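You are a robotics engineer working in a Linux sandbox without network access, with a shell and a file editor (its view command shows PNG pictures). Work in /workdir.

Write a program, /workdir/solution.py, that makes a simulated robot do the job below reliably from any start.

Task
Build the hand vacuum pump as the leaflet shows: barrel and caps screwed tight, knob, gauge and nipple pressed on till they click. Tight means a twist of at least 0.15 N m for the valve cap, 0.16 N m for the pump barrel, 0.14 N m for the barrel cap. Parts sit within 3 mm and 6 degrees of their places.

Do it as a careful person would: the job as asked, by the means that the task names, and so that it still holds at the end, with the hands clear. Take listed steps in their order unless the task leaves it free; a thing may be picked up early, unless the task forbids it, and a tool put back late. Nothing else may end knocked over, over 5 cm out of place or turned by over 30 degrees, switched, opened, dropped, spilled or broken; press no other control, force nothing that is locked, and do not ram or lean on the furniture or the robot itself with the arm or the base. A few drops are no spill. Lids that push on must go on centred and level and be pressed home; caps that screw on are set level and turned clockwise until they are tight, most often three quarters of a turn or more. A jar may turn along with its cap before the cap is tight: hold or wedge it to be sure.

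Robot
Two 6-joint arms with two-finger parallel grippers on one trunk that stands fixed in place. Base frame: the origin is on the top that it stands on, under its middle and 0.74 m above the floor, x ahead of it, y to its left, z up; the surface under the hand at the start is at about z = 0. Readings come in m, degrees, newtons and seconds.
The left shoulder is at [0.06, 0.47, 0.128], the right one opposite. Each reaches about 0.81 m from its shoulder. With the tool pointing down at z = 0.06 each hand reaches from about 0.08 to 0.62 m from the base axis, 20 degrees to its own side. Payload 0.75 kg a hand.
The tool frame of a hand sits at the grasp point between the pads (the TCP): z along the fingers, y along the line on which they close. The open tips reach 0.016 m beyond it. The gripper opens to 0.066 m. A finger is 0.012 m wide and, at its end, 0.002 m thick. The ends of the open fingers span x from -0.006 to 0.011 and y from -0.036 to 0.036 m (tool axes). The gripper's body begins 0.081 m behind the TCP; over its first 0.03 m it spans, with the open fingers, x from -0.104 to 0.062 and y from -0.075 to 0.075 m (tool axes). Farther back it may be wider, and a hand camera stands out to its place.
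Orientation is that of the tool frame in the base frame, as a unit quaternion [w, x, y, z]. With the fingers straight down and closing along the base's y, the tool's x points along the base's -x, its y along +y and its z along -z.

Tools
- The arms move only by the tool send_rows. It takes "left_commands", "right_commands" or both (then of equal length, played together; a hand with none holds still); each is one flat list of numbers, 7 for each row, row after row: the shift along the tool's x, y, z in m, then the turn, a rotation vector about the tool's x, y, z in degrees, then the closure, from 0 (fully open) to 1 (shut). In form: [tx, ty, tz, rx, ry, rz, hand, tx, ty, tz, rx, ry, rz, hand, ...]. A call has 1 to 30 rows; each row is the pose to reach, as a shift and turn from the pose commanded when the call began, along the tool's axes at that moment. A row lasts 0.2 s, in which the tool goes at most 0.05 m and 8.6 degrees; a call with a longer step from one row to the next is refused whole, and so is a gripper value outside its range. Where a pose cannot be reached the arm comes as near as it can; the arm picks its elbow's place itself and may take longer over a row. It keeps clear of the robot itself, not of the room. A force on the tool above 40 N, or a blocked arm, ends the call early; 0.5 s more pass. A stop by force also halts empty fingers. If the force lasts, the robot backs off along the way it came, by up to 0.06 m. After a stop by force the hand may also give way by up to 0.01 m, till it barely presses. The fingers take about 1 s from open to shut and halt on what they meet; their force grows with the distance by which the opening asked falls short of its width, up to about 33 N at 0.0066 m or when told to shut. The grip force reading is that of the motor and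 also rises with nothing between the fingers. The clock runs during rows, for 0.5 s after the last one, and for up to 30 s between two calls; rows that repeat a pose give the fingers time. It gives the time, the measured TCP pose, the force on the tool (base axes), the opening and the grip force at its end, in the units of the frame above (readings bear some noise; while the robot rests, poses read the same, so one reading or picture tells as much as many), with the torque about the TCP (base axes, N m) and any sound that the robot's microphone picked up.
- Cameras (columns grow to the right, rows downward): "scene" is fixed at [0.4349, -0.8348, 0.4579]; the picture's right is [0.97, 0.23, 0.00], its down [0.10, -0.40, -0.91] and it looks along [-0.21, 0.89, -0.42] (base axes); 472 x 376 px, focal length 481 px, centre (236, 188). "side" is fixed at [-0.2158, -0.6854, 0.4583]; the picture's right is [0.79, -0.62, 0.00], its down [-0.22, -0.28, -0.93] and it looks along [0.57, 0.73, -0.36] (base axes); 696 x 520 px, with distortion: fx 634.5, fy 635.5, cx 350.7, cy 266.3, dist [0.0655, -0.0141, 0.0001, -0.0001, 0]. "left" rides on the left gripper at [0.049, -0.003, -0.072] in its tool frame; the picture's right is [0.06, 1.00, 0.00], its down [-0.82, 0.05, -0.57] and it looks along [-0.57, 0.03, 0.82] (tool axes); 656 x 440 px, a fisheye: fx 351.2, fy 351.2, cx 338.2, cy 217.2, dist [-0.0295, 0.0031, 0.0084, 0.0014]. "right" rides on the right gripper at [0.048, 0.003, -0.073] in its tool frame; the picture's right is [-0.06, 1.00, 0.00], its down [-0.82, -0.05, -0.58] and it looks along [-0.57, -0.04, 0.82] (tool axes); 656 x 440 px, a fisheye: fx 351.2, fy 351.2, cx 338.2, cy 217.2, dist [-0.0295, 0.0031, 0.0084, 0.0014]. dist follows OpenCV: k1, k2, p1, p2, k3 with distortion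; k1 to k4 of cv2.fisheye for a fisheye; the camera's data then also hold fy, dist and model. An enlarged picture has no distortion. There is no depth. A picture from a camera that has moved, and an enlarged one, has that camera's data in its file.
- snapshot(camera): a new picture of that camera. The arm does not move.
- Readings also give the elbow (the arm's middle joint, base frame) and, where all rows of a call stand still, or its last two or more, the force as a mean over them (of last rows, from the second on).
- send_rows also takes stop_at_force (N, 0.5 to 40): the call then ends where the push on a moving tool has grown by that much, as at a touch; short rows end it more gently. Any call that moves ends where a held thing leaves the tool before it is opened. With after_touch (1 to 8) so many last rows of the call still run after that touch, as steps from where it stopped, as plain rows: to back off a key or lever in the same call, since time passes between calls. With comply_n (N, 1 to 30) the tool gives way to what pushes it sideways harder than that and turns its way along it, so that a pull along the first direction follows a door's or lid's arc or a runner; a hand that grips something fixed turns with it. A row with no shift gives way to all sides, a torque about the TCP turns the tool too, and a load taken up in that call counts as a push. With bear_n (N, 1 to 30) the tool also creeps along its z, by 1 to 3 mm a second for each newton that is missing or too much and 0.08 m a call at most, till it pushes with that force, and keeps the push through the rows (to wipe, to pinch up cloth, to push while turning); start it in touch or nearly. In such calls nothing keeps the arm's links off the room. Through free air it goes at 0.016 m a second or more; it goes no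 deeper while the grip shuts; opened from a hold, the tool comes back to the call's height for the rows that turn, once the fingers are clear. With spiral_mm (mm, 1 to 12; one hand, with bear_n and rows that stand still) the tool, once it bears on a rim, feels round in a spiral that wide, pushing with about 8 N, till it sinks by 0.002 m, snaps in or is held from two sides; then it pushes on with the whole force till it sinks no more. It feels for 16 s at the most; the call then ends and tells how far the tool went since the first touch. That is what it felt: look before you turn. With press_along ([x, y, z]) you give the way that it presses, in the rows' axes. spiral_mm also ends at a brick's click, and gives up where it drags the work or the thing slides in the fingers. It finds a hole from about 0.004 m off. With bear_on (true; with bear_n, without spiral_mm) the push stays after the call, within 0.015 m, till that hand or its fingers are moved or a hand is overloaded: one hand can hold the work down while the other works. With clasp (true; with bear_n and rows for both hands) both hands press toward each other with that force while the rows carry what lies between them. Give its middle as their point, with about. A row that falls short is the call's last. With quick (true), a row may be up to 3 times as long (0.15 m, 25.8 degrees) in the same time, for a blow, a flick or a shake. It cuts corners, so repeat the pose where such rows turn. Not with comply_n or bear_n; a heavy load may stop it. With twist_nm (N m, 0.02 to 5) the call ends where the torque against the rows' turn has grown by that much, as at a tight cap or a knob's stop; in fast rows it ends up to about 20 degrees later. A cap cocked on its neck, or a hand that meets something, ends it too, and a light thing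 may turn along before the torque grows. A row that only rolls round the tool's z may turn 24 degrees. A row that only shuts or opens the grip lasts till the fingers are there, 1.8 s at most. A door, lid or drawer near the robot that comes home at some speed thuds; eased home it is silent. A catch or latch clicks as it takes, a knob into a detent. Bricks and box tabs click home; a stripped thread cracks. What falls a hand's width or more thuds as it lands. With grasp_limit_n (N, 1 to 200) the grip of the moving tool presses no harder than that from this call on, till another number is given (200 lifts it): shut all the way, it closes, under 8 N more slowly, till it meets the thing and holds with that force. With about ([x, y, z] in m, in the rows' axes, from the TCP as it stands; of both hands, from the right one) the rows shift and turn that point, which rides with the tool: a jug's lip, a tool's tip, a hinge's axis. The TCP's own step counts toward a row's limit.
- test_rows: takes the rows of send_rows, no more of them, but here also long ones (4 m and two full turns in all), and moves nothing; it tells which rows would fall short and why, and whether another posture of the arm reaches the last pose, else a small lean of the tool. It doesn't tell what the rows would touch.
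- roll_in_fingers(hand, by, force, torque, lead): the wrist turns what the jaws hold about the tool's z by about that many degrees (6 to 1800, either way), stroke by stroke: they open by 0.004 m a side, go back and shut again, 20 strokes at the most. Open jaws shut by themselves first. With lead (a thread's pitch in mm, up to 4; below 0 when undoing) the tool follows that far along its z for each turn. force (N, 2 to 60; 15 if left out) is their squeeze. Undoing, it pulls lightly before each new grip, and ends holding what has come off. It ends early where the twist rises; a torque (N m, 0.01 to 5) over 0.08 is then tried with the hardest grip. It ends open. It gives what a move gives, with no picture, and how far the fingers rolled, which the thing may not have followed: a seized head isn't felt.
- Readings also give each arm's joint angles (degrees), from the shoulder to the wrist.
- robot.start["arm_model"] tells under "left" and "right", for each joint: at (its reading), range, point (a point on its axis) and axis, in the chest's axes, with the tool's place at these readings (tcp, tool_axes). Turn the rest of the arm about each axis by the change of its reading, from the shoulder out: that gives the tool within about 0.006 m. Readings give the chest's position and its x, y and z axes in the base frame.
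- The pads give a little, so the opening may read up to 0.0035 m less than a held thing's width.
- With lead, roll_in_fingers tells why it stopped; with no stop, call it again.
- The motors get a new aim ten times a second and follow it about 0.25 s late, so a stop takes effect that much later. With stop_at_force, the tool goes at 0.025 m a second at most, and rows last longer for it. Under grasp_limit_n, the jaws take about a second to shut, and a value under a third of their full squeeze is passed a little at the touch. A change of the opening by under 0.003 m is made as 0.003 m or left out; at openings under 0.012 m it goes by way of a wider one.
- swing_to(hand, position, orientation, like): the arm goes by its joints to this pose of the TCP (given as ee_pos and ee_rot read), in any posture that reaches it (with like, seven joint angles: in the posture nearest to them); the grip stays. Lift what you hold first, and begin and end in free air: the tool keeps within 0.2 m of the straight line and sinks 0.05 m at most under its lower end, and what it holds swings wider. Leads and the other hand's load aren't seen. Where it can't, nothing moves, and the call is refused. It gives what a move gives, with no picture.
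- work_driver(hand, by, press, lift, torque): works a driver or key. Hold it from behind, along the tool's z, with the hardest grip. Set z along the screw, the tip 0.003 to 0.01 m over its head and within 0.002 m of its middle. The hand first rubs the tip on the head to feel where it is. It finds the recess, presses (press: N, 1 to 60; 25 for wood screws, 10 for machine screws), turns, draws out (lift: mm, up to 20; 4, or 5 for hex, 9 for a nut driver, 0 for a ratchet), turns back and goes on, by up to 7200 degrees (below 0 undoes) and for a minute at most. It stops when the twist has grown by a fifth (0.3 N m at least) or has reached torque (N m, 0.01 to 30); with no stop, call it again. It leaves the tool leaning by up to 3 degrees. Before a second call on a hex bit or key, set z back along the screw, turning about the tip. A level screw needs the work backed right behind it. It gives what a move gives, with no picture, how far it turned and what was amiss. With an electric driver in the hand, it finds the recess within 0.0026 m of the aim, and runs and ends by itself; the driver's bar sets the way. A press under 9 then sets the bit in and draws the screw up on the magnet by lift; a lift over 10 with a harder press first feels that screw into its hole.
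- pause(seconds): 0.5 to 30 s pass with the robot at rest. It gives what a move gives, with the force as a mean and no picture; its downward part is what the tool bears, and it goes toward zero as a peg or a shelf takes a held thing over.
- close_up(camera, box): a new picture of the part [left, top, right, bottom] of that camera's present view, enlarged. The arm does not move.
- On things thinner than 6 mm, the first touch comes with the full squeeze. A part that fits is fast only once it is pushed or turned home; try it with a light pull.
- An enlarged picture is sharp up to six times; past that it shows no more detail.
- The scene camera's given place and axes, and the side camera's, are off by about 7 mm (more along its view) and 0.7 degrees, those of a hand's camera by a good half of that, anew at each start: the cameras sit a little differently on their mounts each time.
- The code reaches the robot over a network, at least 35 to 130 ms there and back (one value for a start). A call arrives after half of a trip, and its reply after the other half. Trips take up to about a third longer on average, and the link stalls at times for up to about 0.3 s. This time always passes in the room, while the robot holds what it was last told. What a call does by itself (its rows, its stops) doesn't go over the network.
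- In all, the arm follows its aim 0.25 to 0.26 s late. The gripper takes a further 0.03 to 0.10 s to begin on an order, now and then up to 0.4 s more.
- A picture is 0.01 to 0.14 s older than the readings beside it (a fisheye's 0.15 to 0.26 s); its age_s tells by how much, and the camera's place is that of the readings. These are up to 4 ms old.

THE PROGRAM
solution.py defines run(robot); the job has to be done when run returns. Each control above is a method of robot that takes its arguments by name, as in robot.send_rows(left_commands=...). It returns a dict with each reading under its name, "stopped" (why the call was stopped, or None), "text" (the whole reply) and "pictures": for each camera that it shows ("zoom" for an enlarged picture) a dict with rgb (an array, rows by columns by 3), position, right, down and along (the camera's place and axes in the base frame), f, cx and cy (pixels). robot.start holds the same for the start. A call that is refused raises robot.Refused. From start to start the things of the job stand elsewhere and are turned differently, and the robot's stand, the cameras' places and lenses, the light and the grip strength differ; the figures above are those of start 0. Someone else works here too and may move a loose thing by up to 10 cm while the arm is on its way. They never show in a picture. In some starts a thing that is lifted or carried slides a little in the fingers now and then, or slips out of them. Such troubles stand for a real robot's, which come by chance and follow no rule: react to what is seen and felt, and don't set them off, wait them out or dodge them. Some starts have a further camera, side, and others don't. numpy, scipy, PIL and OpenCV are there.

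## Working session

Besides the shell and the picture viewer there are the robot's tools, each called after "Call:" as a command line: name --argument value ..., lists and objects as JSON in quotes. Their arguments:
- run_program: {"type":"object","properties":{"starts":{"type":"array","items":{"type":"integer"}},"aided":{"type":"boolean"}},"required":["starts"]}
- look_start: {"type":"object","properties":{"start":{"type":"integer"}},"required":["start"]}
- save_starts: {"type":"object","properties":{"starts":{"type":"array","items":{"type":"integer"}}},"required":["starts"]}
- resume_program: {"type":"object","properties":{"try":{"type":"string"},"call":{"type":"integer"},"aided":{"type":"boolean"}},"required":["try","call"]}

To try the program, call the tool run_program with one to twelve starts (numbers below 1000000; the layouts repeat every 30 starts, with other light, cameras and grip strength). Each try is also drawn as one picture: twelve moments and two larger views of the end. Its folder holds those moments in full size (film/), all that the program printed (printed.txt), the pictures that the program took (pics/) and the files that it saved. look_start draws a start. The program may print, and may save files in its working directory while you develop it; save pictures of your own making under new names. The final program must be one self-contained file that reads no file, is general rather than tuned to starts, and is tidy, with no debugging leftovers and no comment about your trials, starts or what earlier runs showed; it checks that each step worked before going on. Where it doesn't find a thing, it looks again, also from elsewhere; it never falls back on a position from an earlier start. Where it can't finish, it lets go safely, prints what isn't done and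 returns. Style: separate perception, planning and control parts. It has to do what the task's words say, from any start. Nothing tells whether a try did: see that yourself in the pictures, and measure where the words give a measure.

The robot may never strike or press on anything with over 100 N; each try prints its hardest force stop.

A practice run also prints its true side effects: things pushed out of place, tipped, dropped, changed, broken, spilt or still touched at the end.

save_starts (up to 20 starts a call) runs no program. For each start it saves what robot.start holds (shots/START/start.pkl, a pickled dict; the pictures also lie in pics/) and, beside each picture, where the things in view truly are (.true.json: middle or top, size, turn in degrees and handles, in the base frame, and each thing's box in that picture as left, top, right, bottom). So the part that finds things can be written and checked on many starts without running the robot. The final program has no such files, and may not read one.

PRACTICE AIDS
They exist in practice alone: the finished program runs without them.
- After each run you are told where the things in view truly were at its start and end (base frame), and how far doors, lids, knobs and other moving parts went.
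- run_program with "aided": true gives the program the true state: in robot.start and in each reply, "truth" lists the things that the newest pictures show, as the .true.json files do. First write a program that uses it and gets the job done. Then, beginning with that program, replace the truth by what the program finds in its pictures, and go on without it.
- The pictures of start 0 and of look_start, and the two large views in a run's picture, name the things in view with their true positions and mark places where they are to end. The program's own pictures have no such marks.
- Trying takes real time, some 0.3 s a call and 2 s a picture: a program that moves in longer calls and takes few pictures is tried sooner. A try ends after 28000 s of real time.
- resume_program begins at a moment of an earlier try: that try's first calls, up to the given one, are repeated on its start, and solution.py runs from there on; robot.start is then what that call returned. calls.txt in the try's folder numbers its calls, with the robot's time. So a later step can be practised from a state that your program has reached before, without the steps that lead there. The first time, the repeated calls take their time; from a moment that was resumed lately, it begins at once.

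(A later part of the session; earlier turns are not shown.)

```bash
cd /workdir; cat src/f_control.py
```

```text
# ======================================================================================
# Control
# ======================================================================================

class Arm:
    """Moves one arm.  Tool poses are the true ones; only the rows are in the frame of the readings."""
    STIFFNESS = np.array([100, 265, 227, 60, 60, 10.4])     # N m per radian

    def __init__(self, robot, side, calibration):
        self.robot, self.side, self.calibration = robot, side, calibration
        self.chain = calibration.chains[side]
        self.load = None            # the item in the fingers, with its pose in the tool frame
        self.heard_snap = False
        self.take_in(robot.start)
        self.command = self.read_tool
        self.closure = float(np.clip(1 - self.opening / FULL_OPENING, 0, 1))

    def take_in(self, reply):
        w, x, y, z = reply[f"{self.side}_ee_rot"]
        self.read_tool = pose(reply[f"{self.side}_ee_pos"], Rotation.from_quat([x, y, z, w]).as_matrix())
        self.read_joints = self.chain.joints(self.read_tool)
        self.opening = reply[f"{self.side}_gripper_width"]
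        self.twist = -np.dot(reply[f"{self.side}_torque"], self.read_tool[:3, 2])
        self.heard_snap |= "snap" in str(reply.get("heard"))
        self.force = np.array(reply[f"{self.side}_force"])  #DEV

    @property
    def joints(self):
        return self.read_joints + self.calibration.offsets(self.side)

    @property
    def tool(self):
        return self.chain.forward(self.joints)[0]

    @property
    def is_empty(self):
        return self.opening < 2.5 * MM

    @property
    def load_height(self):
        return (self.tool @ self.load.pose)[2, 3]

    @property
    def room_to_slide(self):
        """How far the load may slide down before it leaves the fingers."""
        return max(0, apply(self.tool, self.load.hull())[:, 2].max() - apply(self.tool, UP * 2 * PAD)[2])

    @property
    def slack(self):
        """How far friction holds each joint back; the shoulder's grows with the arm's reach."""
        reach = norm((backed(self.read_tool, self.chain.hand)[:3, 3] - self.chain.shoulder)[:2])
        return np.array([0.26, 1.4 * reach, 0.44, 0.03, 0.07, 0.22]) * DEG

    def view(self, picture):
        return self.calibration.place(View(picture, self.side, self.read_joints, self.read_tool, self.opening))

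    def call(self, control, **arguments):
        try:
            return getattr(self.robot, control)(**arguments)
        except self.robot.Refused as refusal:
            raise Trouble(f"the robot refused a call: {refusal}")

    def wait(self, seconds=0.5):
        self.take_in(self.call("pause", seconds=seconds))

    def look(self):
        self.wait()
        return self.view(self.call("snapshot", camera=self.side)["pictures"][self.side])

    def look_closely(self, view, points):
        """An enlarged picture of the part of the present view in which these points lie."""
        pixels = view.pixels(points)
        size = np.clip(1.25 * np.ptp(pixels, axis=0).max(), 110, view.size[1])
        corner = np.clip((pixels.min(0) + pixels.max(0) - size) / 2, 0, view.size - size)
        box = [int(value) for value in (*corner, *(corner + size))]
        return self.view(self.call("close_up", camera=self.side, box=box)["pictures"]["zoom"])

    def send(self, commands, **options):
        """Plays poses as rows, in as many calls as it takes.  Gives the reason of a stop, or None."""
        rows = []
        for first, last in zip([self.command, *commands], commands):
            shift, turn = np.split(motion_vector(inv(first) @ last), 2)
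            only_rolls = norm(turn[:2]) < 0.1 * DEG and norm(shift) < 0.5 * MM
            count = int(max(norm(shift) / 0.045, norm(turn) / ((23 if only_rolls else 8.3) * DEG))) + 1
            rows += [between(first, last, (k + 1) / count) for k in range(count)]
        for batch in (rows[k:k + 30] for k in range(0, len(rows), 30)):
            steps = [motion_vector(inv(self.command) @ row) for row in batch]
            numbers = [float(value) for six in steps for value in (*six[:3], *six[3:] / DEG, self.closure)]
            reply = self.call("send_rows", **{f"{self.side}_commands": numbers}, **options)
            self.take_in(reply)
            self.command = self.read_tool if reply["stopped"] else batch[-1]
            if self.load and (self.is_empty or "left the tool" in str(reply["stopped"])):
                raise Surprise(f"the {self.load.part.name} slipped out of the fingers")
            if reply["stopped"]:
                return reply["stopped"]
        return None

    def follow(self, tools, free=np.inf, push=0.0, **options):
        """Goes through poses, leading each joint by its slack and by what a push downward (N) bends it.
        A miss under the free distance tells of free air; it then corrects the belief about the commanded pose."""
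        path, slack = np.vstack([self.joints, self.chain.joints(np.array(tools))]), self.slack
        if abs(np.diff(path, axis=0)).max() > 90 * DEG:
            raise Trouble("the arm can't follow this path")
        lead = np.clip(np.diff(path, axis=0) * len(tools) / (0.04 * DEG), -1, 1) * slack
        bend = self.chain.forward(path[-1])[1][2] * -push / self.STIFFNESS
        commands = path[1:] + lead + bend - self.calibration.offsets(self.side)
        expected = self.read_joints
        for command in commands:
            expected = np.clip(expected, command - slack, command + slack)
        stop = self.send([self.chain.forward(command)[0] for command in commands], **options)
        if not stop and distance(self.tool, tools[-1]) < free:
            self.command = self.chain.forward(commands[-1] + 0.5 * (self.read_joints - expected))[0]
        return stop

    def glide(self, goal, step=4 * MM, **options):
        """Goes slowly and straight to a pose nearby."""
        start = self.tool
        shift, turn = np.split(motion_vector(inv(start) @ goal), 2)
        count = int(max(norm(shift), 0.1 * norm(turn)) / step) + 1
        stop = self.follow([between(start, goal, (k + 1) / count) for k in range(count)], **options)  #DEV
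        note('   glide', self.side, (self.tool - goal)[:3, 3] / MM, rotation_vector(self.tool[:3, :3] @ goal[:3, :3].T) / DEG, 'z %.1f' % (self.tool[2, 3] / MM), 'F', self.force, stop or '')  #DEV
        return stop  #DEV
        return self.follow([between(start, goal, (k + 1) / count) for k in range(count)], **options)

    def approach(self, goal):
        """Goes along the fingers to a pose, in ever shorter steps, each of which mends the error of the last."""
        start = self.tool
        stations = [backed(goal, way) for way in np.array([40, 24, 12, 5]) * MM if way < distance(start, goal) - 3 * MM]
        for station in stations + [goal]:
            for _ in range(3):
                stop = self.glide(station)
                if stop or distance(self.tool, station) < (2.5 if station is goal else 6) * MM:
                    break
            if stop or distance(self.tool, station) > 6 * MM:
                self.glide(start, free=0)
                raise Trouble("the fingers met something")

    def press(self, above, force, floor=0.0):
        """Pushes down on the plumb line of a pose for as long as the hand sinks and is over the floor."""
        aim = above.copy()
        while True:
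            height = self.tool[2, 3]
            self.follow([raised(aim, height - aim[2, 3] - depth) for depth in (MM, 2 * MM)], free=0, push=force)
            note('   press', force, 'z %.1f' % (self.tool[2, 3] / MM), (self.tool - above)[:2, 3] / MM, 'F', self.force, 'w %.1f' % (self.opening / MM), self.heard_snap)  #DEV
            aim[:2, 3] += 0.6 * (above - self.tool)[:2, 3]
            if self.tool[2, 3] > height - MM or self.tool[2, 3] < floor:
                return

    def press_till_snap(self, above, forces, floor):
        for force in forces:
            if not self.heard_snap and self.tool[2, 3] > floor:
                self.press(above, force, floor)

    def turn_till(self, twist, tools):
        """Goes through poses one by one; tells if the twist against the turn passed this on the way."""
        for tool in tools:
            self.follow([tool], free=0)
            note('    tighten %.0f %.2f' % (azimuth_of(self.tool) / DEG, self.twist))  #DEV
            if self.twist > twist:
                return True
        return False

    def set_opening(self, opening):
        self.closure = float(np.clip(1 - opening / FULL_OPENING, 0, 1))
        self.send([self.command])

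    def grip(self, part):
        """Shuts the fingers; tells if they hold something as wide as the part."""
        self.set_opening(0)
        return -5 * MM < self.opening - part.grip_width < 3 * MM

    def let_go(self, part):
        """Stops pushing and opens the fingers."""
        self.glide(raised(self.tool, 0.5 * MM), free=0)
        self.load = None
        self.set_opening(part.opening)

    def back_off(self, part):
        self.glide(backed(self.tool, way_out(part, pitch_of(self.tool)) + 25 * MM), step=7 * MM)

    def lower(self, bottom, heights):
        """Lowers the load through heights over a pose till something bears it."""
        for height in heights:
            goal = raised(bottom, height) @ inv(self.load.pose)
            self.glide(goal, free=3.5 * MM)
            if (self.tool - goal)[2, 3] > 4.5 * MM:
                break


class Thread:
    """Screws a part down, stroke by stroke, till the twist rises well beyond that with which its thread runs."""
    LEAD = 2 * MM / (360 * DEG)
    TIGHT, LEAST_TIGHT = 0.26, 0.2      # N m; the demand eases each time that the fingers can't meet it
    MOST_TURNED, MOST_STALLS = 6.5 * 360 * DEG, 6

    def __init__(self, arm, step, plan, scene):
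        self.arm, self.step, self.plan, self.scene = arm, step, plan, scene
        self.turned, self.stalls, self.running_twists = 0.0, 0, [0.14]
        self.open_spacing, self.shut_spacing = np.array((20, 10) if plan.way[1] == 0 else (8, 8)) * DEG

    @property
    def azimuth(self):
        middle = (self.plan.first + self.plan.last) / 2
        return middle + wrapped(azimuth_of(self.arm.tool) - middle)

    @property
    def entry(self):
        return self.grips(self.plan.entry)[0]

    def grips(self, azimuths, further=0.0):
        """Grips on the part from these azimuths, once it has been turned so much further."""
        heights = np.maximum(self.step.home, self.step.rest - self.LEAD * (self.turned + further))
        bottoms = self.scene.site(self.step, 0)[:3, 3] + np.reshape(heights, (-1, 1)) * UP
        return list(grip_poses(self.step.part, bottoms, azimuths, self.plan.way[1]))

    def arc_to(self, last, spacing, sinking=False):
        first = self.azimuth
        azimuths = np.linspace(first, last, int(abs(last - first) / spacing) + 2)[1:]
        return self.grips(azimuths, first - azimuths if sinking else 0.0)

    def stroke(self):
        """Turns the gripped part clockwise as far as the wrist goes; tells if it got tight."""
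        first = self.azimuth
        stop = self.arm.follow(self.arc_to(self.plan.last, self.shut_spacing, sinking=True), free=0, twist_nm=0.12)
        self.turned += first - self.azimuth
        note('  stroke', '%.0f' % (self.turned / DEG), 'twist %.2f' % self.arm.twist, 'w %.1f' % (self.arm.opening / MM), (self.arm.tool - self.grips(self.azimuth)[0])[:3, 3] / MM, stop)  #DEV
        if not stop:
            self.running_twists.append(self.arm.twist)
            return False
        twist = np.median(self.running_twists) + max(self.TIGHT - 0.02 * self.stalls, self.LEAST_TIGHT)
        self.stalls += 1
        return self.arm.turn_till(twist, self.arc_to(max(self.plan.last - 4 * DEG, self.azimuth - 27 * DEG), 3 * DEG))

    def screw_down(self):
        """Begins and ends with open fingers at the entry; tells if the part got tight."""
        gripped, tight = True, False
        while gripped and not tight and self.turned < self.MOST_TURNED and self.stalls < self.MOST_STALLS:
            self.arm.follow(self.arc_to(self.plan.first, self.open_spacing))
            gripped = self.arm.grip(self.step.part)
            tight = gripped and self.stroke()
            self.last_twist = self.arm.twist  #DEV
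            self.arm.set_opening(self.step.part.opening)
        self.arm.follow(self.arc_to(self.plan.entry, self.open_spacing))
        return tight


class Arms:
    """Takes the arms through free air, one at a time."""

    def __init__(self, robot, scene):
        self.scene, self.parked = scene, set()
        self.by_side = {side: Arm(robot, side, scene.calibration) for side in SIDES}
        self.active = None

    def __getitem__(self, side):
        return self.by_side[side]

    def __iter__(self):
        return iter(self.by_side.values())

    def travel(self, arm, goal):
        points = hand_points(arm.opening)
        if arm.load:
            points = np.vstack([points, arm.load.hull(), arm.load.hull() - arm.room_to_slide * arm.tool[2, :3]])
        stop = arm.follow(plan_route(arm.chain, arm.tool, goal, points, self.scene.surroundings()))
        note('move', arm.side, goal[:3, 3] / MM, 'az %.0f' % (azimuth_of(goal) / DEG), (arm.tool - goal)[:3, 3] / MM)  #DEV
        if stop or distance(arm.tool, goal) > 25 * MM:
            raise Trouble(f"the {arm.side} arm didn't get where it was sent")

    def park(self, arm):
        if arm not in self.parked:
            self.travel(arm, pose((0.28, 0.45 * arm.chain.outward, 0.26), hand_axes(0, 0)))
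            self.parked.add(arm)

    def move(self, arm, goal):
        for other in self:
            if other is not arm:
                self.park(other)
        self.parked.discard(arm)
        self.active = arm
        self.travel(arm, goal)
```

```bash
cd /workdir; cat src/g_job.py
```

```text
# ======================================================================================
# Looking about
# ======================================================================================

FAINT_MATCH, FAIR_MATCH, GOOD_MATCH, SURE_MATCH = 0.44, 0.5, 0.63, 0.71


class Watch:
    """Takes the hands' cameras to where they see well, and keeps the scene up to date."""

    def __init__(self, arms, scene, start):
        self.arms, self.scene, self.calibration = arms, scene, scene.calibration
        self.lenses = {arm.side: arm.view(start["pictures"][arm.side]) for arm in arms}

    def look_from(self, arm, tool):
        self.arms.move(arm, tool)
        if arm.closure > 0 and not arm.load:
            arm.set_opening(FULL_OPENING)
        return arm.look()

    def sweep(self, arm):
        """Views of the arm's half of the table."""
        outward = arm.chain.outward
        for y in (0.04, 0.15, 0.26, 0.37, 0.48):
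            yield self.look_from(arm, pose((0.28, y * outward, 0.23), hand_axes(-outward * np.pi / 2, -8 * DEG)))

    def lookouts(self, points):
        """Views of some points from several sides, each by the nearer arm if it can."""
        middle = points.mean(0)
        for turn in np.array([0, 80, -80]) * DEG:
            for arm in sorted(self.arms, key=lambda arm: norm(middle - arm.chain.shoulder)):
                tool = plan_lookout(arm.chain, self.lenses[arm.side], points, [turn], -8 * DEG,
                                    middle[2] + np.array([0.11, 0.15, 0.2]), self.scene.surroundings())
                if tool is not None:
                    yield self.look_from(arm, tool)
                    break

    def views_around(self, place, reach):
        """Views of what lies within reach of a place, if there is one, and then of the whole table."""
        if place is not None:
            yield from self.lookouts(place[:3, 3] * [1, 1, 0] + 0.01 * UP + spokes(reach, reach) * reach)
        for side in reversed(SIDES):
            yield from self.sweep(self.arms[side])

    def measure(self, view, shape, guess, shifts, blockers=()):
        """Fits a round body near a guessed pose, give or take the level shifts (mm), in the view and then in an
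        enlarged picture.  It changes its tilt only if that matches clearly better.  Gives the body and its match."""
        model, yaw = Body(shape, pose()), 0.01 + 10 * np.sin(tilt_of(guess))
        level = adjoint(inv(guess) @ pose(Body(shape, guess).middle, leaning(azimuth_of(guess), 0)))
        priors = [level @ spread_of(shifts, (tilt, tilt, yaw)) @ level.T for tilt in (0.25, 6)]
        roughs = [fit_outline(view, model, guess, prior, (5, 3.5, 2.2, 1.5), blockers) for prior in priors]
        if not roughs[0].length:
            return Body(shape, guess), 0.0
        close = self.arms[view.side].look_closely(view, np.vstack([Body(shape, rough.pose).hull() for rough in roughs]))
        bodies = [Body(shape, fit_outline(close, model, guess, prior, (2, 1.2, 0.7, 0.5), blockers, rough.pose).pose)
                  for prior, rough in zip(priors, roughs)]
        matches = [resemblance(close, body, blockers) for body in bodies]
        best = int(matches[1] > matches[0] + 0.15)
        trace('examine', view=close, pose=bodies[best].pose, guess=guess, shifts=shifts, radius=shape.radius, height=shape.height, match=matches)  #DEV
        return bodies[best], matches[best]

    def examine(self, view, shape, guesses, shifts, blockers=()):
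        """Measures near one guess after the other till it matches well; a later one has to match clearly better."""
        best, best_match = self.measure(view, shape, guesses[0], shifts, blockers)
        for guess in guesses[1:]:
            if best_match < GOOD_MATCH:
                body, match = self.measure(view, shape, guess, shifts, blockers)
                note('    other guess %.2f against %.2f' % (match, best_match), (body.middle - best.middle) / MM)  #DEV
                if match > best_match + 0.12:
                    best, best_match = body, match
        return best, best_match

    def see_foot(self, view):
        """Updates the calibration from the foot in this view, wherever it stands; tells if it was seen."""
        load = self.arms[view.side].load
        fit = fit_foot(view, self.scene, [Body(load.shape, view.tool @ load.pose)] if load else [])
        if fit:
            self.calibration.update(view, fit)
        else: note('FOOT NOT SEEN')  #DEV
        return fit is not None

    def find_foot(self):
        place = self.calibration.foot if self.calibration.knows_foot else None
        if not any(map(self.see_foot, self.views_around(place, 0.12))):
            raise Trouble("the pump's foot wasn't found")

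    def see_site(self, view):
        """Takes the foot's place from this view above all, for work at one of its sites."""
        before = apply(self.calibration.foot, Foot.SPREAD)
        self.calibration.loosen_foot(MM, 0.3 * DEG)
        if not self.see_foot(view):
            self.find_foot()
            raise Trouble("the pump's foot was out of sight")
        if norm(apply(self.calibration.foot, Foot.SPREAD) - before, axis=1).max() > 15 * MM:
            raise Surprise("the pump's foot had moved")

    def see_load(self, view):
        """Measures how the load sits in the fingers.  Gives how far it has slid down in them."""
        arm = self.arms[view.side]
        before = Body(arm.load.shape, view.tool @ arm.load.pose)
        guesses = [raised(before.pose, -slide) for slide in np.arange(0, arm.room_to_slide + MM, 6 * MM)]
        body, match = self.examine(view, before.shape, guesses, (2.5, 1, 2.5))
        change = motion_vector(inv(before.pose) @ body.pose); note('in hand', arm.load.part.name, 'match %.2f' % match, change[:3] / MM, change[3:5] / DEG)  #DEV
        if match < FAIR_MATCH:
            return 0.0
        arm.load.pose = inv(view.tool) @ body.pose
        return before.middle[2] - body.middle[2]

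    def calibrate(self, arm):
        """Looks at the foot with the wrist in several postures."""
        for turn, pitch in ((-135, 0), (-70, -12), (0, 25), (0, -15), (70, 12), (135, 0)):
            tool = plan_lookout(arm.chain, self.lenses[arm.side], apply(self.calibration.foot, Foot.SPREAD),
                                [turn * DEG], pitch * DEG, (0.15, 0.2, 0.25), self.scene.surroundings())
            if tool is not None:
                self.see_foot(self.look_from(arm, tool))
            else: note('no lookout', turn, pitch)  #DEV
        c = self.calibration; note('state', arm.side, c.offsets(arm.side) / DEG, c.state[c.MOUNT[arm.side]][:3] / MM, c.state[c.MOUNT[arm.side]][3:] / DEG, 'foot', c.state[24:26] / MM, c.state[26] / DEG)  #DEV

    def spot_standing(self, view):
        """Seeks all lost parts upright beside the foot, and looks closely at each likely place.  It takes in those
        that show beyond doubt, and gives the other sightings, each as its merit, the part and its body."""
        ground = Ground(view, TRAY_FLOOR, MM)
        places = [pose(tile) for tile in ground.tiles()]
        candidates = [(score, part, body) for part in dict.fromkeys(item.part for item in self.scene.lost())
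                      for score, body in ground.search(part.shape, places)[:8]]
        for score, part, body in sorted(candidates, key=lambda candidate: -candidate[0]):
            if self.scene.lacks(part, body):
                measured, match = self.measure(view, part.shape, body.pose, (6, 6, 2.5))
                merit = (score + match - tilt_of(measured.pose)) / 2
                note('candidate', part.name, 'score %.2f match %.2f' % (score, match), body.pose[:3, 3] / MM, nearest_truth(body), 'tilt %.0f' % (tilt_of(measured.pose) / DEG))  #DEV
                if merit > SURE_MATCH:
                    self.scene.add(part, body)
                elif match > GOOD_MATCH:
                    yield merit, part, body

    def is_illusion(self, view, body):
        """Whether a body would be inside something or mostly behind it, or would hide something in plain sight."""
        others = self.scene.bodies()
        return self.scene.is_taken(body) or view.shows(body.outline(view.eye).points, others).mean() < 0.5 or any(
            body.hides(other.spots(view.eye).points, view.eye).mean() > 0.5
            and self.measure(view, other.shape, other.pose, (6, 6, 2.5))[1] > GOOD_MATCH for other in others)

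    def measure_stray(self, view, item, rough):
        """Measures a roughly found item either way round.  The end that explains more of the outline is the right
        one, since a mouth that faces the camera adds to it.  Of two like ends, the former top stays the top."""
        def merit(body, match):
            return (match + 0.02 * body.axis[2]) * len(body.outline(view.eye)) ** 0.5

        former = UP if item.pose is None else UP + item.axis
        axes = sorted((rough.axis, -rough.axis), key=lambda axis: -axis @ former)
        ends = [self.measure(view, item.shape, rough.turned_to(axis).pose, (6, 6, 5), self.scene.bodies())
                for axis in (axes[:1] if item.part.reversible else axes)]
        for body, match in ends: note('stray', item.part.name, 'match %.2f' % match, len(body.outline(view.eye)), body.middle / MM, body.axis, nearest_truth(body)) if match > FAIR_MATCH else 0  #DEV
        return max(ends, key=lambda end: merit(*end))

    def spot_stray(self, view, item):
        """Seeks a lost item however it stands or lies; tells if it was found."""
        measured = [self.measure_stray(view, item, rough)
                    for rough in search_stray(Ground(view, TRAY_FLOOR, MM), item.part, self.scene)]
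        found = [(match + 0.03 * abs(body.axis[2]), body) for body, match in measured if match > GOOD_MATCH]
        for _, body in sorted(found, key=lambda entry: -entry[0]):
            if not self.is_illusion(view, body):
                item.pose, item.lost = plausible_pose(body, view), False
                return True
            note('illusion', body.middle / MM)  #DEV
        return False

    def survey(self):
        """Finds the foot, calibrates both arms on it, and takes stock of the parts."""
        self.find_foot()
        for side in reversed(SIDES):
            self.calibrate(self.arms[side])
        doubtful = []
        for view in itertools.chain(*map(self.sweep, self.arms)):
            doubtful += self.spot_standing(view)
            if not self.scene.lost():
                break
        self.scene.take_stock(doubtful)
        note('STOCK front %.3f' % self.scene.front, [(i.part.name, 'LOST' if i.lost else nearest_truth(i)[5:]) for i in self.scene.items])  #DEV

    def spot_unmoved(self, view, item):
        """Takes in a lost item again if the view shows it standing where it was."""
        if item.upright and view.shows(item.hull()).mean() > 0.6:
            body, match = self.measure(view, item.shape, item.pose, (6, 6, 2.5), self.scene.bodies())
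            note('unmoved?', item.part.name, 'match %.2f' % match, (body.middle - item.middle) / MM, nearest_truth(body))  #DEV
            if match > GOOD_MATCH and body.upright:
                item.pose, item.lost = plausible_pose(body, view), False

    def seek(self, item):
        """Looks for a lost item, first around where it was; tells if it was found."""
        for view in self.views_around(item.pose, 0.09):
            for other in self.scene.unsure():
                if other.part is not item.part:
                    self.spot_unmoved(view, other)
            if self.spot_stray(view, item):
                return True
        return False

    def locate(self, part):
        """The part of this kind that is nearest to the foot.  One that has gone astray is sought first, and so is
        any other that may be in the way there."""
        for item in self.scene.lost(part):
            if (item.pose is not None or not self.scene.found(part)) and not self.seek(item):
                raise Trouble(f"the {part.name} wasn't found")
        item = min(self.scene.found(part), key=lambda item: norm(item.middle - self.calibration.foot[:3, 3]))
        for other in self.scene.unsure():
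            if other.lost and norm(other.middle - item.middle) < 0.12 and not self.seek(other):
                other.pose = None
        return item

    def confirm(self, arm, item):
        """Measures anew where an item is; it has to be about where it was."""
        view, before = arm.look(), Body(item.shape, item.pose)
        _, body = Ground(view, item.lowest, MM).best_near(item.shape, item.pose)
        body, match = self.measure(view, item.shape, body.pose, (6, 6, 2.5), self.scene.bodies(item))
        note('confirm', item.part.name, 'match %.2f' % match, (body.pose - item.pose)[:3, 3] / MM, body.pose[:3, 3] / MM, 'tilt %.1f' % (tilt_of(body.pose) / DEG), nearest_truth(body))  #DEV
        item.lost = match < FAINT_MATCH
        if not item.lost:
            item.pose = plausible_pose(body, view)
        if item.lost or norm(item.middle - before.middle) > 15 * MM or item.axis @ before.axis < np.cos(14 * DEG):
            raise Surprise(f"the {item.part.name} wasn't where it had been")

    def inspect(self, step, expected, limit):
        """Tells if a part is seen to sit level at its site, lower than the limit.  If it isn't even past the
        site's rim, it counts as a loose part again."""
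        fitted, askew, entered = self.scene.fitted(step), None, False
        heights = [expected, *(at for at in np.arange(step.home, step.rim + MM, 6 * MM) if abs(at - expected) > 3 * MM)]
        around = step if step.fastening in ("screw", "click") else None
        hull = Body(fitted.shape, self.scene.site(step, expected)).hull()
        convincing = FAIR_MATCH if step.part is PISTON else GOOD_MATCH      # only the piston's rod shows
        for view in itertools.chain([self.arms.active.look()], self.lookouts(hull)):
            self.see_foot(view)
            blockers = [body for body in self.scene.bodies(step=around) if body.shape is not fitted.shape]
            body, match = self.examine(view, fitted.shape, [self.scene.site(step, at) for at in heights],
                                       (1.5, 1.5, 3), blockers)
            *aside, height = (body.pose - self.scene.site(step, 0))[:3, 3]
            note('CHECK', step.part.name, 'match %.2f' % match, np.array([*aside, height - expected]) / MM, 'tilt %.1f' % (tilt_of(body.pose) / DEG), nearest_truth(body))  #DEV
            if match > convincing and body.upright and norm(aside) < 4 * MM and height < step.entered:
                fitted.pose[2, 3], entered = height, True
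                if height < limit:
                    return True
            elif match > GOOD_MATCH:
                askew = plausible_pose(body, view)
        if not entered:
            self.scene.unfit(step, askew)
        return False


# ======================================================================================
# The job
# ======================================================================================

ATTEMPTS = 12                   # at each step
HOME = 2.5 * MM                 # how much too high a part that is home may seem
PECKS = np.vstack([np.zeros((2, 3)), heading(np.array([0, 180, 90, 270]) * DEG) * 1.5 * MM,
                   heading(np.array([45, 225, 135, 315]) * DEG) * 2.8 * MM])


class Builder:
    """Carries out the leaflet's steps."""

    def __init__(self, robot):
        self.scene = Scene(Calibration({side: Chain(robot.start, side) for side in SIDES}))
        self.arms = Arms(robot, self.scene)
        self.watch = Watch(self.arms, self.scene, robot.start)
        self.planner = Planner(self.scene, self.watch.lenses)

    @property
    def clicked(self):
        return any(arm.heard_snap for arm in self.arms)

    def pick(self, arm, item, plan):
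        relative, away = inv(item.pose) @ plan.grip, way_out(plan.part, pitch_of(plan.grip))
        arm.set_opening(plan.part.opening)
        self.arms.move(arm, backed(plan.grip, away + 30 * MM))
        self.watch.confirm(arm, item)
        arm.glide(backed(item.pose @ relative, away + 10 * MM))
        self.watch.confirm(arm, item)
        arm.approach(item.pose @ relative)
        if not arm.grip(plan.part):
            item.lost = True
            arm.let_go(plan.part)
            arm.back_off(plan.part)
            raise Trouble(f"the {item.part.name} wasn't gripped")
        note('gripped', item.part.name, '%.1f' % (arm.opening / MM))  #DEV
        self.scene.items.remove(item)
        arm.load = replace(item, pose=held_pose(arm.tool, item))
        arm.glide(raised(arm.tool, 21 * MM + max(0, -self.scene.air_under(item))))

    def release(self, arm):
        """Opens the fingers and backs away.  Gives the item, which is lost till it is seen to have settled."""
        part, place = arm.load.part, arm.tool @ arm.load.pose
        arm.let_go(part)
        item = self.scene.drop(part, place)
        arm.back_off(part)
        return item

    def set_down(self, arm, place):
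        self.arms.move(arm, backed(raised(place, 8 * MM) @ inv(arm.load.pose), 30 * MM))
        self.watch.see_load(arm.look())
        arm.lower(place, np.array([12, 5, 0, -4, -8]) * MM)
        item = self.release(arm)
        if item.upright:
            item.pose, item.lost = item.turned_to(UP).pose, False

    def take_bearings(self, arm):
        view = arm.look()
        self.watch.see_site(view)
        if self.watch.see_load(view) > 12 * MM:
            raise Surprise(f"the {arm.load.part.name} slid too far in the fingers")

    def insert(self, arm, step, azimuth):
        """Brings the load to its site and lowers it till it rests there.  Caught on a rim, it tries again beside."""
        def aim(height, offset=(0, 0, 0)):
            return pose(offset) @ self.scene.site(step, height, azimuth) @ inv(arm.load.pose)

        def bear_down(offset, most_on_rim):
            for force in range(4, 29 if step.fastening == "push" else 9, 4):
                if force > most_on_rim and arm.load_height > step.rim - 2 * MM:
                    return
                arm.press(aim(0, offset), force, aim(step.rest + MM)[2, 3])
                if arm.load_height < min(step.rest + 3 * MM, step.entered):
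                    return

        self.arms.move(arm, backed(aim(step.clear + 8 * MM), 30 * MM))
        self.take_bearings(arm)
        arm.glide(aim(step.clear + 10 * MM))
        for attempt, offset in enumerate(PECKS):
            self.take_bearings(arm)
            if arm.chain.leeway(aim(step.rest)) < 0:
                break
            arm.lower(pose(offset) @ self.scene.site(step, 0, azimuth),
                      [height for height in step.descent if height < arm.load_height - MM])
            note('lowered', step.part.name, '%.1f' % (arm.load_height / MM), 'rest', step.rest / MM)  #DEV
            bear_down(offset, 4 + 2 * attempt)
            if arm.load_height < step.entered and norm((arm.tool - aim(0))[:2, 3]) < 4.5 * MM:
                note('seated', step.part.name, '%.1f' % (arm.load_height / MM), 'rest', step.rest / MM, 'attempt', attempt)  #DEV
                return
            note('CAUGHT', step.part.name, '%.1f' % (arm.load_height / MM), 'rim', step.rim / MM, 'attempt', attempt)  #DEV
            arm.glide(aim(max(arm.load_height, step.rim - 4 * MM) + 12 * MM), free=6 * MM)
        raise Trouble(f"the {step.part.name} didn't go into its place")

    def seat(self, step):
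        """Sets a part at its site: by way of a stand if it has fallen over, or is out of the fitting arm's reach."""
        for _ in range(5):
            if self.scene.fitted(step) and (self.clicked or self.watch.inspect(step, step.rest, step.entered)):
                return
            item = self.watch.locate(step.part)
            try:
                plan = self.planner.transfer(step, item) if item.upright else self.planner.righting(item)
            except Trouble:
                item.lost = True        # to be measured anew
                raise
            note('PLAN', step.part.name, plan.way[0], 'cost %.1f pitch %.0f take %.0f' % (plan.cost, plan.way[1] / DEG, azimuth_of(plan.grip) / DEG), 'ENDS' * (plan.part is not step.part), 'give %.0f' % (plan.azimuth / DEG) if plan.release is None else 'release %s tilt %.0f' % (plan.release[:3, 3] / MM, tilt_of(plan.release) / DEG))  #DEV
            arm = self.arms[plan.way[0]]
            self.pick(arm, item, plan)
            if plan.release is not None:
                self.set_down(arm, plan.release)
                continue
            self.insert(arm, step, plan.azimuth)
            if step.fastening == "click":
                arm.press_till_snap(arm.tool, range(8, 25, 4), arm.tool[2, 3] - 6 * MM)
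                note('CLICK', step.part.name, arm.heard_snap)  #DEV
            self.release(arm)
        raise Trouble(f"the {step.part.name} didn't stay in its place")

    def press_home(self, step):
        """Presses a part down with the shut fingertips."""
        plan = self.planner.pressing(step)
        note('PRESS', step.part.name, plan.way[0], plan.way[1] / DEG, plan.azimuth / DEG)  #DEV
        arm, height = self.arms[plan.way[0]], max(step.rest, self.scene.fitted(step).pose[2, 3])

        def touch(at):
            return grip_poses(plan.part, self.scene.site(step, at)[:3, 3], plan.azimuth, plan.way[1])[0]

        arm.set_opening(plan.part.opening)
        self.arms.move(arm, backed(touch(height), 30 * MM))
        self.watch.see_site(arm.look())
        arm.set_opening(0)
        arm.approach(backed(touch(height), 8 * MM))
        arm.glide(touch(height + 3 * MM), free=0)
        arm.press_till_snap(touch(height), (4, 10, 17, 23, 28), touch(step.home - 6 * MM)[2, 3])
        arm.glide(raised(arm.tool, 3 * MM), free=0)
        arm.glide(backed(arm.tool, 30 * MM))
        arm.set_opening(step.part.opening)

    def screw(self, step):
        plan = self.planner.screwing(step)
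        note('SCREW', plan.way[0], 'cost %.1f' % plan.cost, np.array([plan.way[1], plan.first, plan.last, plan.entry]) / DEG)  #DEV
        arm = self.arms[plan.way[0]]
        thread = Thread(arm, step, plan, self.scene)
        arm.set_opening(step.part.opening)
        self.arms.move(arm, backed(thread.entry, way_out(step.part, plan.way[1]) + 25 * MM))
        self.watch.see_site(arm.look())
        arm.approach(thread.entry)
        tight = thread.screw_down()
        if tight: note('TIGHT', step.part.name, 'turned %.0f twist %.2f running %.2f' % (thread.turned / DEG, thread.last_twist, np.median(thread.running_twists)))  #DEV
        arm.back_off(step.part)
        if not tight:
            raise Trouble(f"the {step.part.name} didn't get tight")

    def fasten(self, step):
        """Takes a seated part home, unless it is there already."""
        lies_home = step.rest == step.home and self.scene.fitted(step).pose[2, 3] < step.home + HOME
        if step.fastening == "set" or lies_home or self.clicked:
            return
        (self.screw if step.fastening == "screw" else self.press_home)(step)
        if not (self.clicked if step.fastening == "click" else self.watch.inspect(step, step.home, step.home + HOME)):
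            raise Trouble(f"the {step.part.name} didn't go home")

    def assemble(self, step, after_trouble):
        """Does a step.  After trouble with the barrel, the loose spring under it may have been knocked off."""
        if after_trouble and step.part is BARREL and not self.scene.fitted(step):
            self.assemble(STEPS[STEPS.index(step) - 1], False)
        self.seat(step)
        self.fasten(step)
        self.scene.settle(step)

    def free_hands(self):
        """Puts down what the hands hold, or notes that it has fallen, and opens them."""
        for arm in self.arms:
            if arm.load:
                arm.wait()
                if arm.is_empty:
                    self.scene.doubt_near(self.scene.drop(arm.load.part, arm.tool @ arm.load.pose))
                    arm.load = None
                else:
                    self.set_down(arm, self.planner.putting_back(arm.side, arm.load))
            if arm.closure == 1:
                arm.set_opening(min(FULL_OPENING, arm.opening + 20 * MM))

    def persist(self, action):
        """Tries an action, which is told whether there has been trouble, till it works."""
        self.planner.begin()
        for arm in self.arms:
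            arm.heard_snap = False
        for attempt in range(ATTEMPTS):
            try:
                self.free_hands()
                return action(attempt > 0)
            except Trouble as trouble:
                note('TROUBLE', trouble)  #DEV
                if attempt > 2 or not isinstance(trouble, Surprise):
                    self.planner.shun_last_way()
                if attempt == ATTEMPTS - 1:
                    raise

    def withdraw(self):
        for arm in self.arms:
            self.arms.park(arm)


def run(robot):
    builder, undone = Builder(robot), list(STEPS)
    try:
        builder.persist(lambda _: builder.watch.survey())
        while undone:
            builder.persist(functools.partial(builder.assemble, undone[0]))
            undone.pop(0)
    except Trouble as trouble:
        print(f"Stopped, since {trouble}.  Not done: " + ", ".join(step.part.name for step in undone) + ".")
    try:
        builder.persist(lambda _: builder.withdraw())
    except Trouble as trouble:
        print(f"The hands aren't clear, since {trouble}.")
```

```bash
cd /workdir; sed -n 80,124p src/a_geometry.py; cat src/b_shapes.py
```

```text
def orthonormal(matrix):
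    left, _, right = np.linalg.svd(matrix)
    return left @ right


def unit(vectors):
    return vectors / np.maximum(norm(vectors, axis=-1, keepdims=True), 1e-12)


def heading(angle):
    return np.stack([np.cos(angle), np.sin(angle), np.zeros_like(angle)], -1)


def wrapped(angle):
    return (angle + np.pi) % (2 * np.pi) - np.pi


def tilt_of(transform):
    return np.arccos(np.clip(transform[2, 2], -1, 1))


def azimuth_of(transform):
    """The way to whose left the y axis points."""
    return np.arctan2(-transform[0, 1], transform[1, 1])


def leaning(azimuth, tilt):
    """Axes whose z leans by the tilt toward the azimuth, and whose y is level."""
    return Rotation.from_euler("ZY", np.stack(np.broadcast_arrays(azimuth, tilt), -1)).as_matrix()


def ramp(values, zero, one):
    return np.clip((values - zero) / (one - zero), 0, 1)


def clearance(points, pillars):
    """For each set of points, its least distance from upright cylinders, given as x, y, radius and top."""
    least = np.full(len(points), np.inf)
    for x, y, radius, top in pillars:
        beside = np.maximum(0, np.hypot(points[..., 0] - x, points[..., 1] - y) - radius)
        least = np.minimum(least, np.hypot(beside, np.maximum(0, points[..., 2] - top)).min(1))
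    return least


# ======================================================================================
# The pump: shapes of its parts and the leaflet's steps
# ======================================================================================

@dataclass
class Marks:
    """Points on a shape: outline points, with the ways along and out, or spots of colour."""
    points: np.ndarray
    along: np.ndarray
    outward: np.ndarray
    colour: np.ndarray

    @classmethod
    def of(cls, points, along, outward, colour):
        points, along, outward = np.broadcast_arrays(points, along, outward)
        return cls(points, along, outward, np.broadcast_to(colour, len(points)))

    @classmethod
    def join(cls, many):
        return cls(*map(np.concatenate, zip(*(vars(marks).values() for marks in many))))

    def __len__(self):
        return len(self.points)

    def __getitem__(self, chosen):
        return Marks(*(array[chosen] for array in vars(self).values()))

    def moved(self, transform):
        turn = transform[:3, :3].T
        return Marks(apply(transform, self.points), self.along @ turn, self.outward @ turn, self.colour)

    def thinned(self, count):
        return self[np.linspace(0, len(self) - 1, min(count, len(self))).astype(int)]


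def spokes(radius, spacing=1.2 * MM):
    count = max(16, int(2 * np.pi * radius / spacing))
    return heading(np.linspace(0, 2 * np.pi, count, endpoint=False))


def circle(centre, radius, colour):
    out = spokes(radius)
    return Marks.of(centre + out * radius, np.cross(UP, out), out, colour)


def line(start, end, outward, colour, spacing=1.2 * MM):
    count = max(1, int(norm(end - start) / spacing))
    shares = (np.arange(count)[:, None] + 0.5) / count
    return Marks.of(start + shares * (end - start), unit(end - start), outward, colour)


class Lathe:
    """A round body.  Its profile runs in mm from the bottom's middle, out and up, to the top's
    middle, as (radius, height); a colour named among the corners holds from there on."""

    def __init__(self, *profile):
        corners, self.colours, colour = [(0, 0)], [], None
        for entry in profile:
            if isinstance(entry, str):
                colour = entry
            else:
                corners.append(entry)
                self.colours.append(colour)
        self.radii, self.heights = np.array(corners, float).T * MM
        self.normals = unit(np.stack([np.diff(self.heights), -np.diff(self.radii)], 1))
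        self.radius, self.height = self.radii.max(), self.heights.max()

    def resting(self, point, azimuth=0.0, tilt=0.0):
        """Its pose when it leans toward the azimuth, with its middle over the point and its lowest rim as high."""
        axes, lowest = leaning(azimuth, tilt), (self.heights * np.cos(tilt) - self.radii * abs(np.sin(tilt))).min()
        return pose(point - axes[:, 2] * [1, 1, 0] * self.height / 2 - UP * lowest, axes)

    def hides(self, points, eye):
        """Which of the points lie behind this body, as seen from the eye."""
        skin = 0.2 * MM
        walls = np.diff(self.heights) > 1e-6
        low, high = self.heights[:-1][walls], self.heights[1:][walls]
        slope = np.diff(self.radii)[walls] / (high - low)
        ray = eye - points
        rise = np.where(abs(ray[:, 2:]) < 1e-9, 1e-9, ray[:, 2:])
        enter, leave = np.sort([(low + skin - points[:, 2:]) / rise,
                                (high - skin - points[:, 2:]) / rise], axis=0).clip(0, 1)
        radius, growth = self.radii[:-1][walls] - skin + slope * (points[:, 2:] - low), slope * rise
        a = (ray[:, :2] ** 2).sum(1, keepdims=True) - growth ** 2
        b = (points[:, :2] * ray[:, :2]).sum(1, keepdims=True) - radius * growth
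        c = (points[:, :2] ** 2).sum(1, keepdims=True) - radius ** 2
        deepest = np.clip(-b / np.where(abs(a) < 1e-12, 1e-12, a), enter, leave)
        inside = np.min([a * t * t + 2 * b * t + c for t in (enter, leave, deepest)], axis=0) < 0
        return (inside & (leave > enter)).any(1)

    def faces(self, band, out, points, eye):
        """How squarely a band of the profile faces the eye at these points."""
        return (unit(eye - points) * (out * self.normals[band, 0] + UP * self.normals[band, 1])).sum(1)

    def outline(self, eye):
        """The silhouette and the borders between colours that the eye sees."""
        found = []
        for band in range(1, len(self.normals)):
            radius, height = self.radii[band], self.heights[band]
            before, after = self.normals[band - 1], self.normals[band]
            ring = circle(UP * height, radius, self.colours[band])
            out = ring.outward
            sees_before, sees_after = (self.faces(k, out, ring.points, eye) > 0 for k in (band - 1, band))
            if before[0] * after[1] > before[1] * after[0]:
                mean = before + after
                found.append(Marks(ring.points, ring.along, out * mean[0] + UP * mean[1],
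                                   np.where(sees_after, self.colours[band], self.colours[band - 1])
                                   )[sees_before != sees_after])
            if self.colours[band] != self.colours[band - 1]:
                found.append(Marks.of(ring.points, ring.along, UP * before[0] - out * before[1],
                                      self.colours[band - 1])[sees_before & sees_after])
            if after[0] > 1e-3:
                grazing = (radius - after[1] * (eye[2] - height) / after[0]) / max(norm(eye[:2]), 1e-9)
                for side in (1, -1) if abs(grazing) < 1 else ():
                    out = heading(np.arctan2(eye[1], eye[0]) + side * np.arccos(grazing))
                    found.append(line(out * radius + UP * height,
                                      out * self.radii[band + 1] + UP * self.heights[band + 1],
                                      out * after[0] + UP * after[1], self.colours[band]))
        marks = Marks.join(found)
        return marks[~self.hides(marks.points, eye)]

    def spots(self, eye):
        """Spots spread over the surface that the eye sees well."""
        found = []
        for band, colour in enumerate(self.colours):
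            ends = np.stack([self.radii, self.heights], 1)[band:band + 2]
            count = round(norm(ends[1] - ends[0]) / (2.5 * MM))
            for share in (np.arange(count) + 0.5) / max(count, 1) if colour != "hollow" else ():
                radius, height = ends[0] + share * (ends[1] - ends[0])
                out = spokes(radius, 2.5 * MM)
                points = out * radius + UP * height
                found.append(Marks.of(points, np.cross(UP, out), UP, colour)[self.faces(band, out, points, eye) > 0.45])
        marks = Marks.join(found)
        return marks[~self.hides(marks.points, eye)]


@dataclass(frozen=True, eq=False)
class Part:
    name: str
    shape: Lathe
    grip_width: float
    grip_height: float          # of the fingertips over the part's bottom
    lying: float = 90 * DEG     # its tilt when it has fallen over
    reversible: bool = False    # both its ends are alike
    play: float = 16 * MM       # between it and the open fingers

    @property
    def waists(self):
        """How far from its bottom it may be gripped when it has fallen over, the best place first."""
        best = min(self.grip_height + 11 * MM, 0.65 * self.shape.height)
        return (best, best + 15 * MM, best - 25 * MM) if self.grip_height > 45 * MM else (best,)

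    @property
    def opening(self):
        """How wide the fingers open to pass over it."""
        return min(2 * self.shape.radius, self.grip_width + 6 * MM) + self.play

    @property
    def top(self):
        """The part as shut fingers on its top take it."""
        return replace(self, grip_width=0.0, grip_height=self.shape.height)

    @property
    def ends(self):
        """The part as the fingers take it by its ends when it has fallen over."""
        length, radius = self.shape.height, self.shape.radius
        span = length * np.sin(self.lying) / 2 + radius * abs(np.cos(self.lying))
        shape = Lathe("steel", *np.array([(span, 0), (span, 2 * radius), (0, 2 * radius)]) / MM)
        return Part(self.name, shape, length, max(3.5 * MM, radius - 9 * MM))


def valve(name, colour):
    return Part(name, Lathe(colour, (6, 0), (7.53, 2.1), (7.53, 12), "black", (7.53, 14.3), colour,
                            (7.53, 24.2), (6, 26.3), (0, 26.3)), 15 * MM, 17.5 * MM, reversible=True)


INLET_VALVE = valve("inlet valve", "red")
OUTLET_VALVE = valve("outlet valve", "blue")
VALVE_CAP = Part("valve cap", Lathe(
    "hollow", (12.5, 0), "brass", (15.98, 0), (15.98, 23.5), (15.64, 23.6), (15.64, 26.75), (13, 28.6), (7, 29.1),
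    (0, 29.4)), 32 * MM, 13 * MM)
FILTER = Part("air filter", Lathe(
    "cream", (9.7, 0), (11.8, 1.65), (11.8, 22.1), (9, 26.2), (0, 26.2)), 23.6 * MM, 13 * MM)
SPRING = Part("piston spring", Lathe(
    "hollow", (13, 0), "coil", (13.7, 0), (14.9, 1.1), (14.9, 39.6), (14.6, 41), (12.8, 41), "hollow",
    (0, 41)), 31 * MM, 14 * MM, reversible=True)
BARREL = Part("pump barrel", Lathe(
    "hollow", (17.5, 0), "black", (23.45, 0), (23.45, 16.4), (21.2, 16.4), "steel", (21.2, 89.1),
    (19, 90.3), (16.86, 90.3), "hollow", (0, 90.3)), 42.4 * MM, 50 * MM, 92 * DEG)
PISTON = Part("piston", Lathe(
    "black", (16.1, 0), (16.62, 2.3), (16.62, 5.9), "orange", (16.62, 9.3), "black", (16.62, 14.1),
    (6, 14.1), "steel", (6, 59.8), (4.5, 59.8), (4.5, 71.7), (3.3, 73.4), (0, 73.4)), 12 * MM, 39 * MM, 102 * DEG)
BARREL_CAP = Part("barrel cap", Lathe(
    "hollow", (22, 0), "black", (26, 0), (26.26, 18.95), (25.45, 19.8), (8.25, 19.8), "hollow",
    (0, 19.8)), 52.4 * MM, 6 * MM)
KNOB = Part("pump knob", Lathe(
    "hollow", (4.8, 0), "red", (11.5, 0), (12.05, 0.55), (12.05, 13.7), (20.08, 17.9), (20.08, 28.15),
    (13, 34.2), (0, 34.2)), 40 * MM, 10 * MM, 66 * DEG)
NIPPLE = Part("hose nipple", Lathe(
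    "hollow", (4.3, 0), "orange", (11.04, 0), (11.04, 17.8), (4.15, 21.7), (4.15, 31), (3.2, 34.8),
    (0, 34.8)), 22 * MM, 6.5 * MM)
GAUGE = Part("vacuum gauge", Lathe(
    "hollow", (4.3, 0), "brass", (10.35, 0), (11.06, 0.7), (11.06, 15.5), "steel", (18.7, 15.5), (19.97, 15.9),
    (19.97, 27.6), (18.3, 29.7), "white", (0, 29.7)), 40 * MM, 9 * MM, 61 * DEG)

TRAY_FLOOR, TRAY_RIM = 4 * MM, 11 * MM
PLATE = np.array([98.0, 58.8, 18.0]) * MM       # half length, half width and height
IN_PORT, OUT_PORT, MIDDLE, NIPPLE_SPIGOT, GAUGE_SPIGOT = np.array(
    [(-68.1, 23, 0), (68.1, 23, 0), (0, 19, 0), (-38.85, -36.92, 0), (38.85, -36.92, 0)]) * MM


@dataclass(frozen=True, eq=False)
class Step:
    """Heights are those of the part's bottom over the table, on the axis of its site."""
    part: Part
    site: np.ndarray
    fastening: str              # "set", "push", "screw" or "click"
    clear: float                # over the highest thing at the site
    rim: float                  # where it catches if it is off centre
    rest: float                 # where it rests before it is fastened
    home: float

    @property
    def entered(self):
        """Lower than this, the part is past the rim."""
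        return self.rim - min(6 * MM, (self.rim - self.rest) / 2)

    @property
    def descent(self):
        """The heights at which the part halts on its way down."""
        return sorted({self.clear + 5 * MM, self.clear + 2 * MM, *np.arange(self.rim + 2 * MM, self.clear, 7 * MM),
                       *np.arange(self.rest - 2 * MM, self.rim, 7 * MM)}, reverse=True)


def step(part, site, fastening, *heights):
    return Step(part, site, fastening, *np.array(heights) * MM)


STEPS = (
    step(INLET_VALVE, IN_PORT, "set", 31.5, 31.5, 18, 18),
    step(OUTLET_VALVE, OUT_PORT, "set", 31.5, 31.5, 18, 18),
    step(VALVE_CAP, IN_PORT, "screw", 43.6, 31.3, 24, 20),
    step(VALVE_CAP, OUT_PORT, "screw", 43.6, 31.3, 24, 20),
    step(FILTER, MIDDLE, "push", 33.7, 33.7, 24.5, 18),
    step(SPRING, MIDDLE, "set", 44.5, 44.5, 34, 34),
    step(BARREL, MIDDLE, "screw", 76, 33.6, 24, 18),
    step(PISTON, MIDDLE, "push", 108.2, 108.2, 76, 76),
    step(BARREL_CAP, MIDDLE, "screw", 149.3, 107, 102.3, 96),
    step(KNOB, MIDDLE, "click", 149.3, 149.3, 138.5, 136),
    step(NIPPLE, NIPPLE_SPIGOT, "click", 37.5, 37.5, 25, 24),
    step(GAUGE, GAUGE_SPIGOT, "click", 37.5, 37.5, 25, 24),
)


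@dataclass(eq=False)
class Body:
    """A round body somewhere."""
    shape: Lathe
    pose: np.ndarray

    def outline(self, eye):
        return self.shape.outline(apply(inv(self.pose), eye)).moved(self.pose)

    def spots(self, eye):
        return self.shape.spots(apply(inv(self.pose), eye)).moved(self.pose)

    def hides(self, points, eye):
        back = inv(self.pose)
        return self.shape.hides(apply(back, points), apply(back, eye))

    def hull(self):
        """Points on the rims of the cylinder around it."""
        rim = spokes(self.shape.radius, 10 * MM) * self.shape.radius
        return apply(self.pose, np.vstack([rim, rim + UP * self.shape.height]))

    @property
    def middle(self):
        return apply(self.pose, UP * self.shape.height / 2)

    @property
    def axis(self):
        return self.pose[:3, 2]

    @property
    def azimuth(self):
        """The way toward which it leans."""
        return np.arctan2(self.axis[1], self.axis[0])

    @property
    def upright(self):
        return tilt_of(self.pose) < 6 * DEG

    @property
    def lowest(self):
        return self.pose[2, 3] - self.shape.resting(np.zeros(3), tilt=tilt_of(self.pose))[2, 3]

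    def turned_to(self, axis):
        """The same body at the same place, with this axis; one that is nearly plumb is taken as plumb."""
        tilt = np.arccos(np.clip(axis[2], -1, 1))
        plumb = np.sin(tilt) < np.sin(16 * DEG)
        axes = leaning(0, np.pi * (axis[2] < 0)) if plumb else leaning(np.arctan2(axis[1], axis[0]), tilt)
        return replace(self, pose=pose(self.middle - axes[:, 2] * self.shape.height / 2, axes))

    @property
    def pillar(self):
        """The upright cylinder around it, as x, y, radius and top."""
        hull = self.hull()
        return *self.middle[:2], norm((hull - self.middle)[:, :2], axis=1).max(), hull[:, 2].max()


def boss(site, radius, height, bore):
    return Body(Lathe("brass", (radius, 0), (radius, height - 0.9), (radius - 0.9, height), (bore, height),
                      "hollow", (0, height)), pose(site + UP * PLATE[2]))


class Foot:
    """The green plate with its brass bosses, and the parts that stand firmly on it."""
    RING, NUT, NUT_HEIGHT, FILLET = 21 * MM, 7.7 * MM, 6.25 * MM, 5 * MM
    RINGS = ((IN_PORT, "red"), (OUT_PORT, "blue"))
    SPREAD = np.array(list(itertools.product((-1, -0.5, 0, 0.5, 1), (-1, 0, 1), [1]))) * PLATE
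    DISCS = [(0, 0, PLATE[1]), *{(x * (PLATE[0] - radius), y * (PLATE[1] - radius), radius)     # they fill the plate
                                 for radius in (PLATE[1], 30 * MM, 10 * MM) for x in (-1, 1) for y in (-1, 1)}]

    def __init__(self):
        spigot = Lathe("brass", (4, 0), (4, 10.25), (2.8, 11.45), (0, 11.45))
        self.bodies = [boss(IN_PORT, 11.46, 13.5, 8.9), boss(OUT_PORT, 11.46, 13.5, 8.9),
                       boss(MIDDLE, 16.42, 15.65, 13.24),
                       *(Body(spigot, pose(site + UP * (PLATE[2] + self.NUT_HEIGHT)))
                         for site in (NIPPLE_SPIGOT, GAUGE_SPIGOT))]
        self.loose_bodies = []

    def plate_outline(self, eye):
        """The rounded top edges that the eye looks over; the sides that face it fade into their shadows."""
        for out in heading(np.arange(4) * np.pi / 2):
            along = np.cross(UP, out)
            reach, length = abs(out) @ PLATE, abs(along) @ PLATE - 6 * MM
            axis = out * (reach - self.FILLET) + UP * (PLATE[2] - self.FILLET)
            sight = np.array([(eye - axis) @ out, (eye - axis) @ UP])
            angle = np.arctan2(sight[1], sight[0]) - np.arccos(min(1, self.FILLET / norm(sight)))
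            normal = out * np.cos(angle) + UP * np.sin(angle)
            middle = axis + normal * self.FILLET
            if angle > 0:
                yield line(middle - along * length, middle + along * length, normal, "green", 2 * MM)

    def nut_outline(self, site, eye):
        for out in heading(np.arange(6) * np.pi / 3):
            middle, half = site + out * self.NUT + UP * PLATE[2], np.cross(UP, out) * self.NUT * 0.46
            if (eye - middle) @ out < 0:
                middle = middle + UP * self.NUT_HEIGHT
            yield line(middle - half, middle + half, out, "brass")

    def hides(self, points, eye):
        return np.any([body.hides(points, eye) for body in self.bodies + self.loose_bodies], axis=0)

    def outline(self, eye):
        marks = Marks.join([*self.plate_outline(eye), *self.nut_outline(NIPPLE_SPIGOT, eye),
                            *self.nut_outline(GAUGE_SPIGOT, eye), *(body.outline(eye) for body in self.bodies),
                            *(circle(site + UP * PLATE[2], self.RING, colour) for site, colour in self.RINGS)])
        return marks[~self.hides(marks.points, eye)]
```

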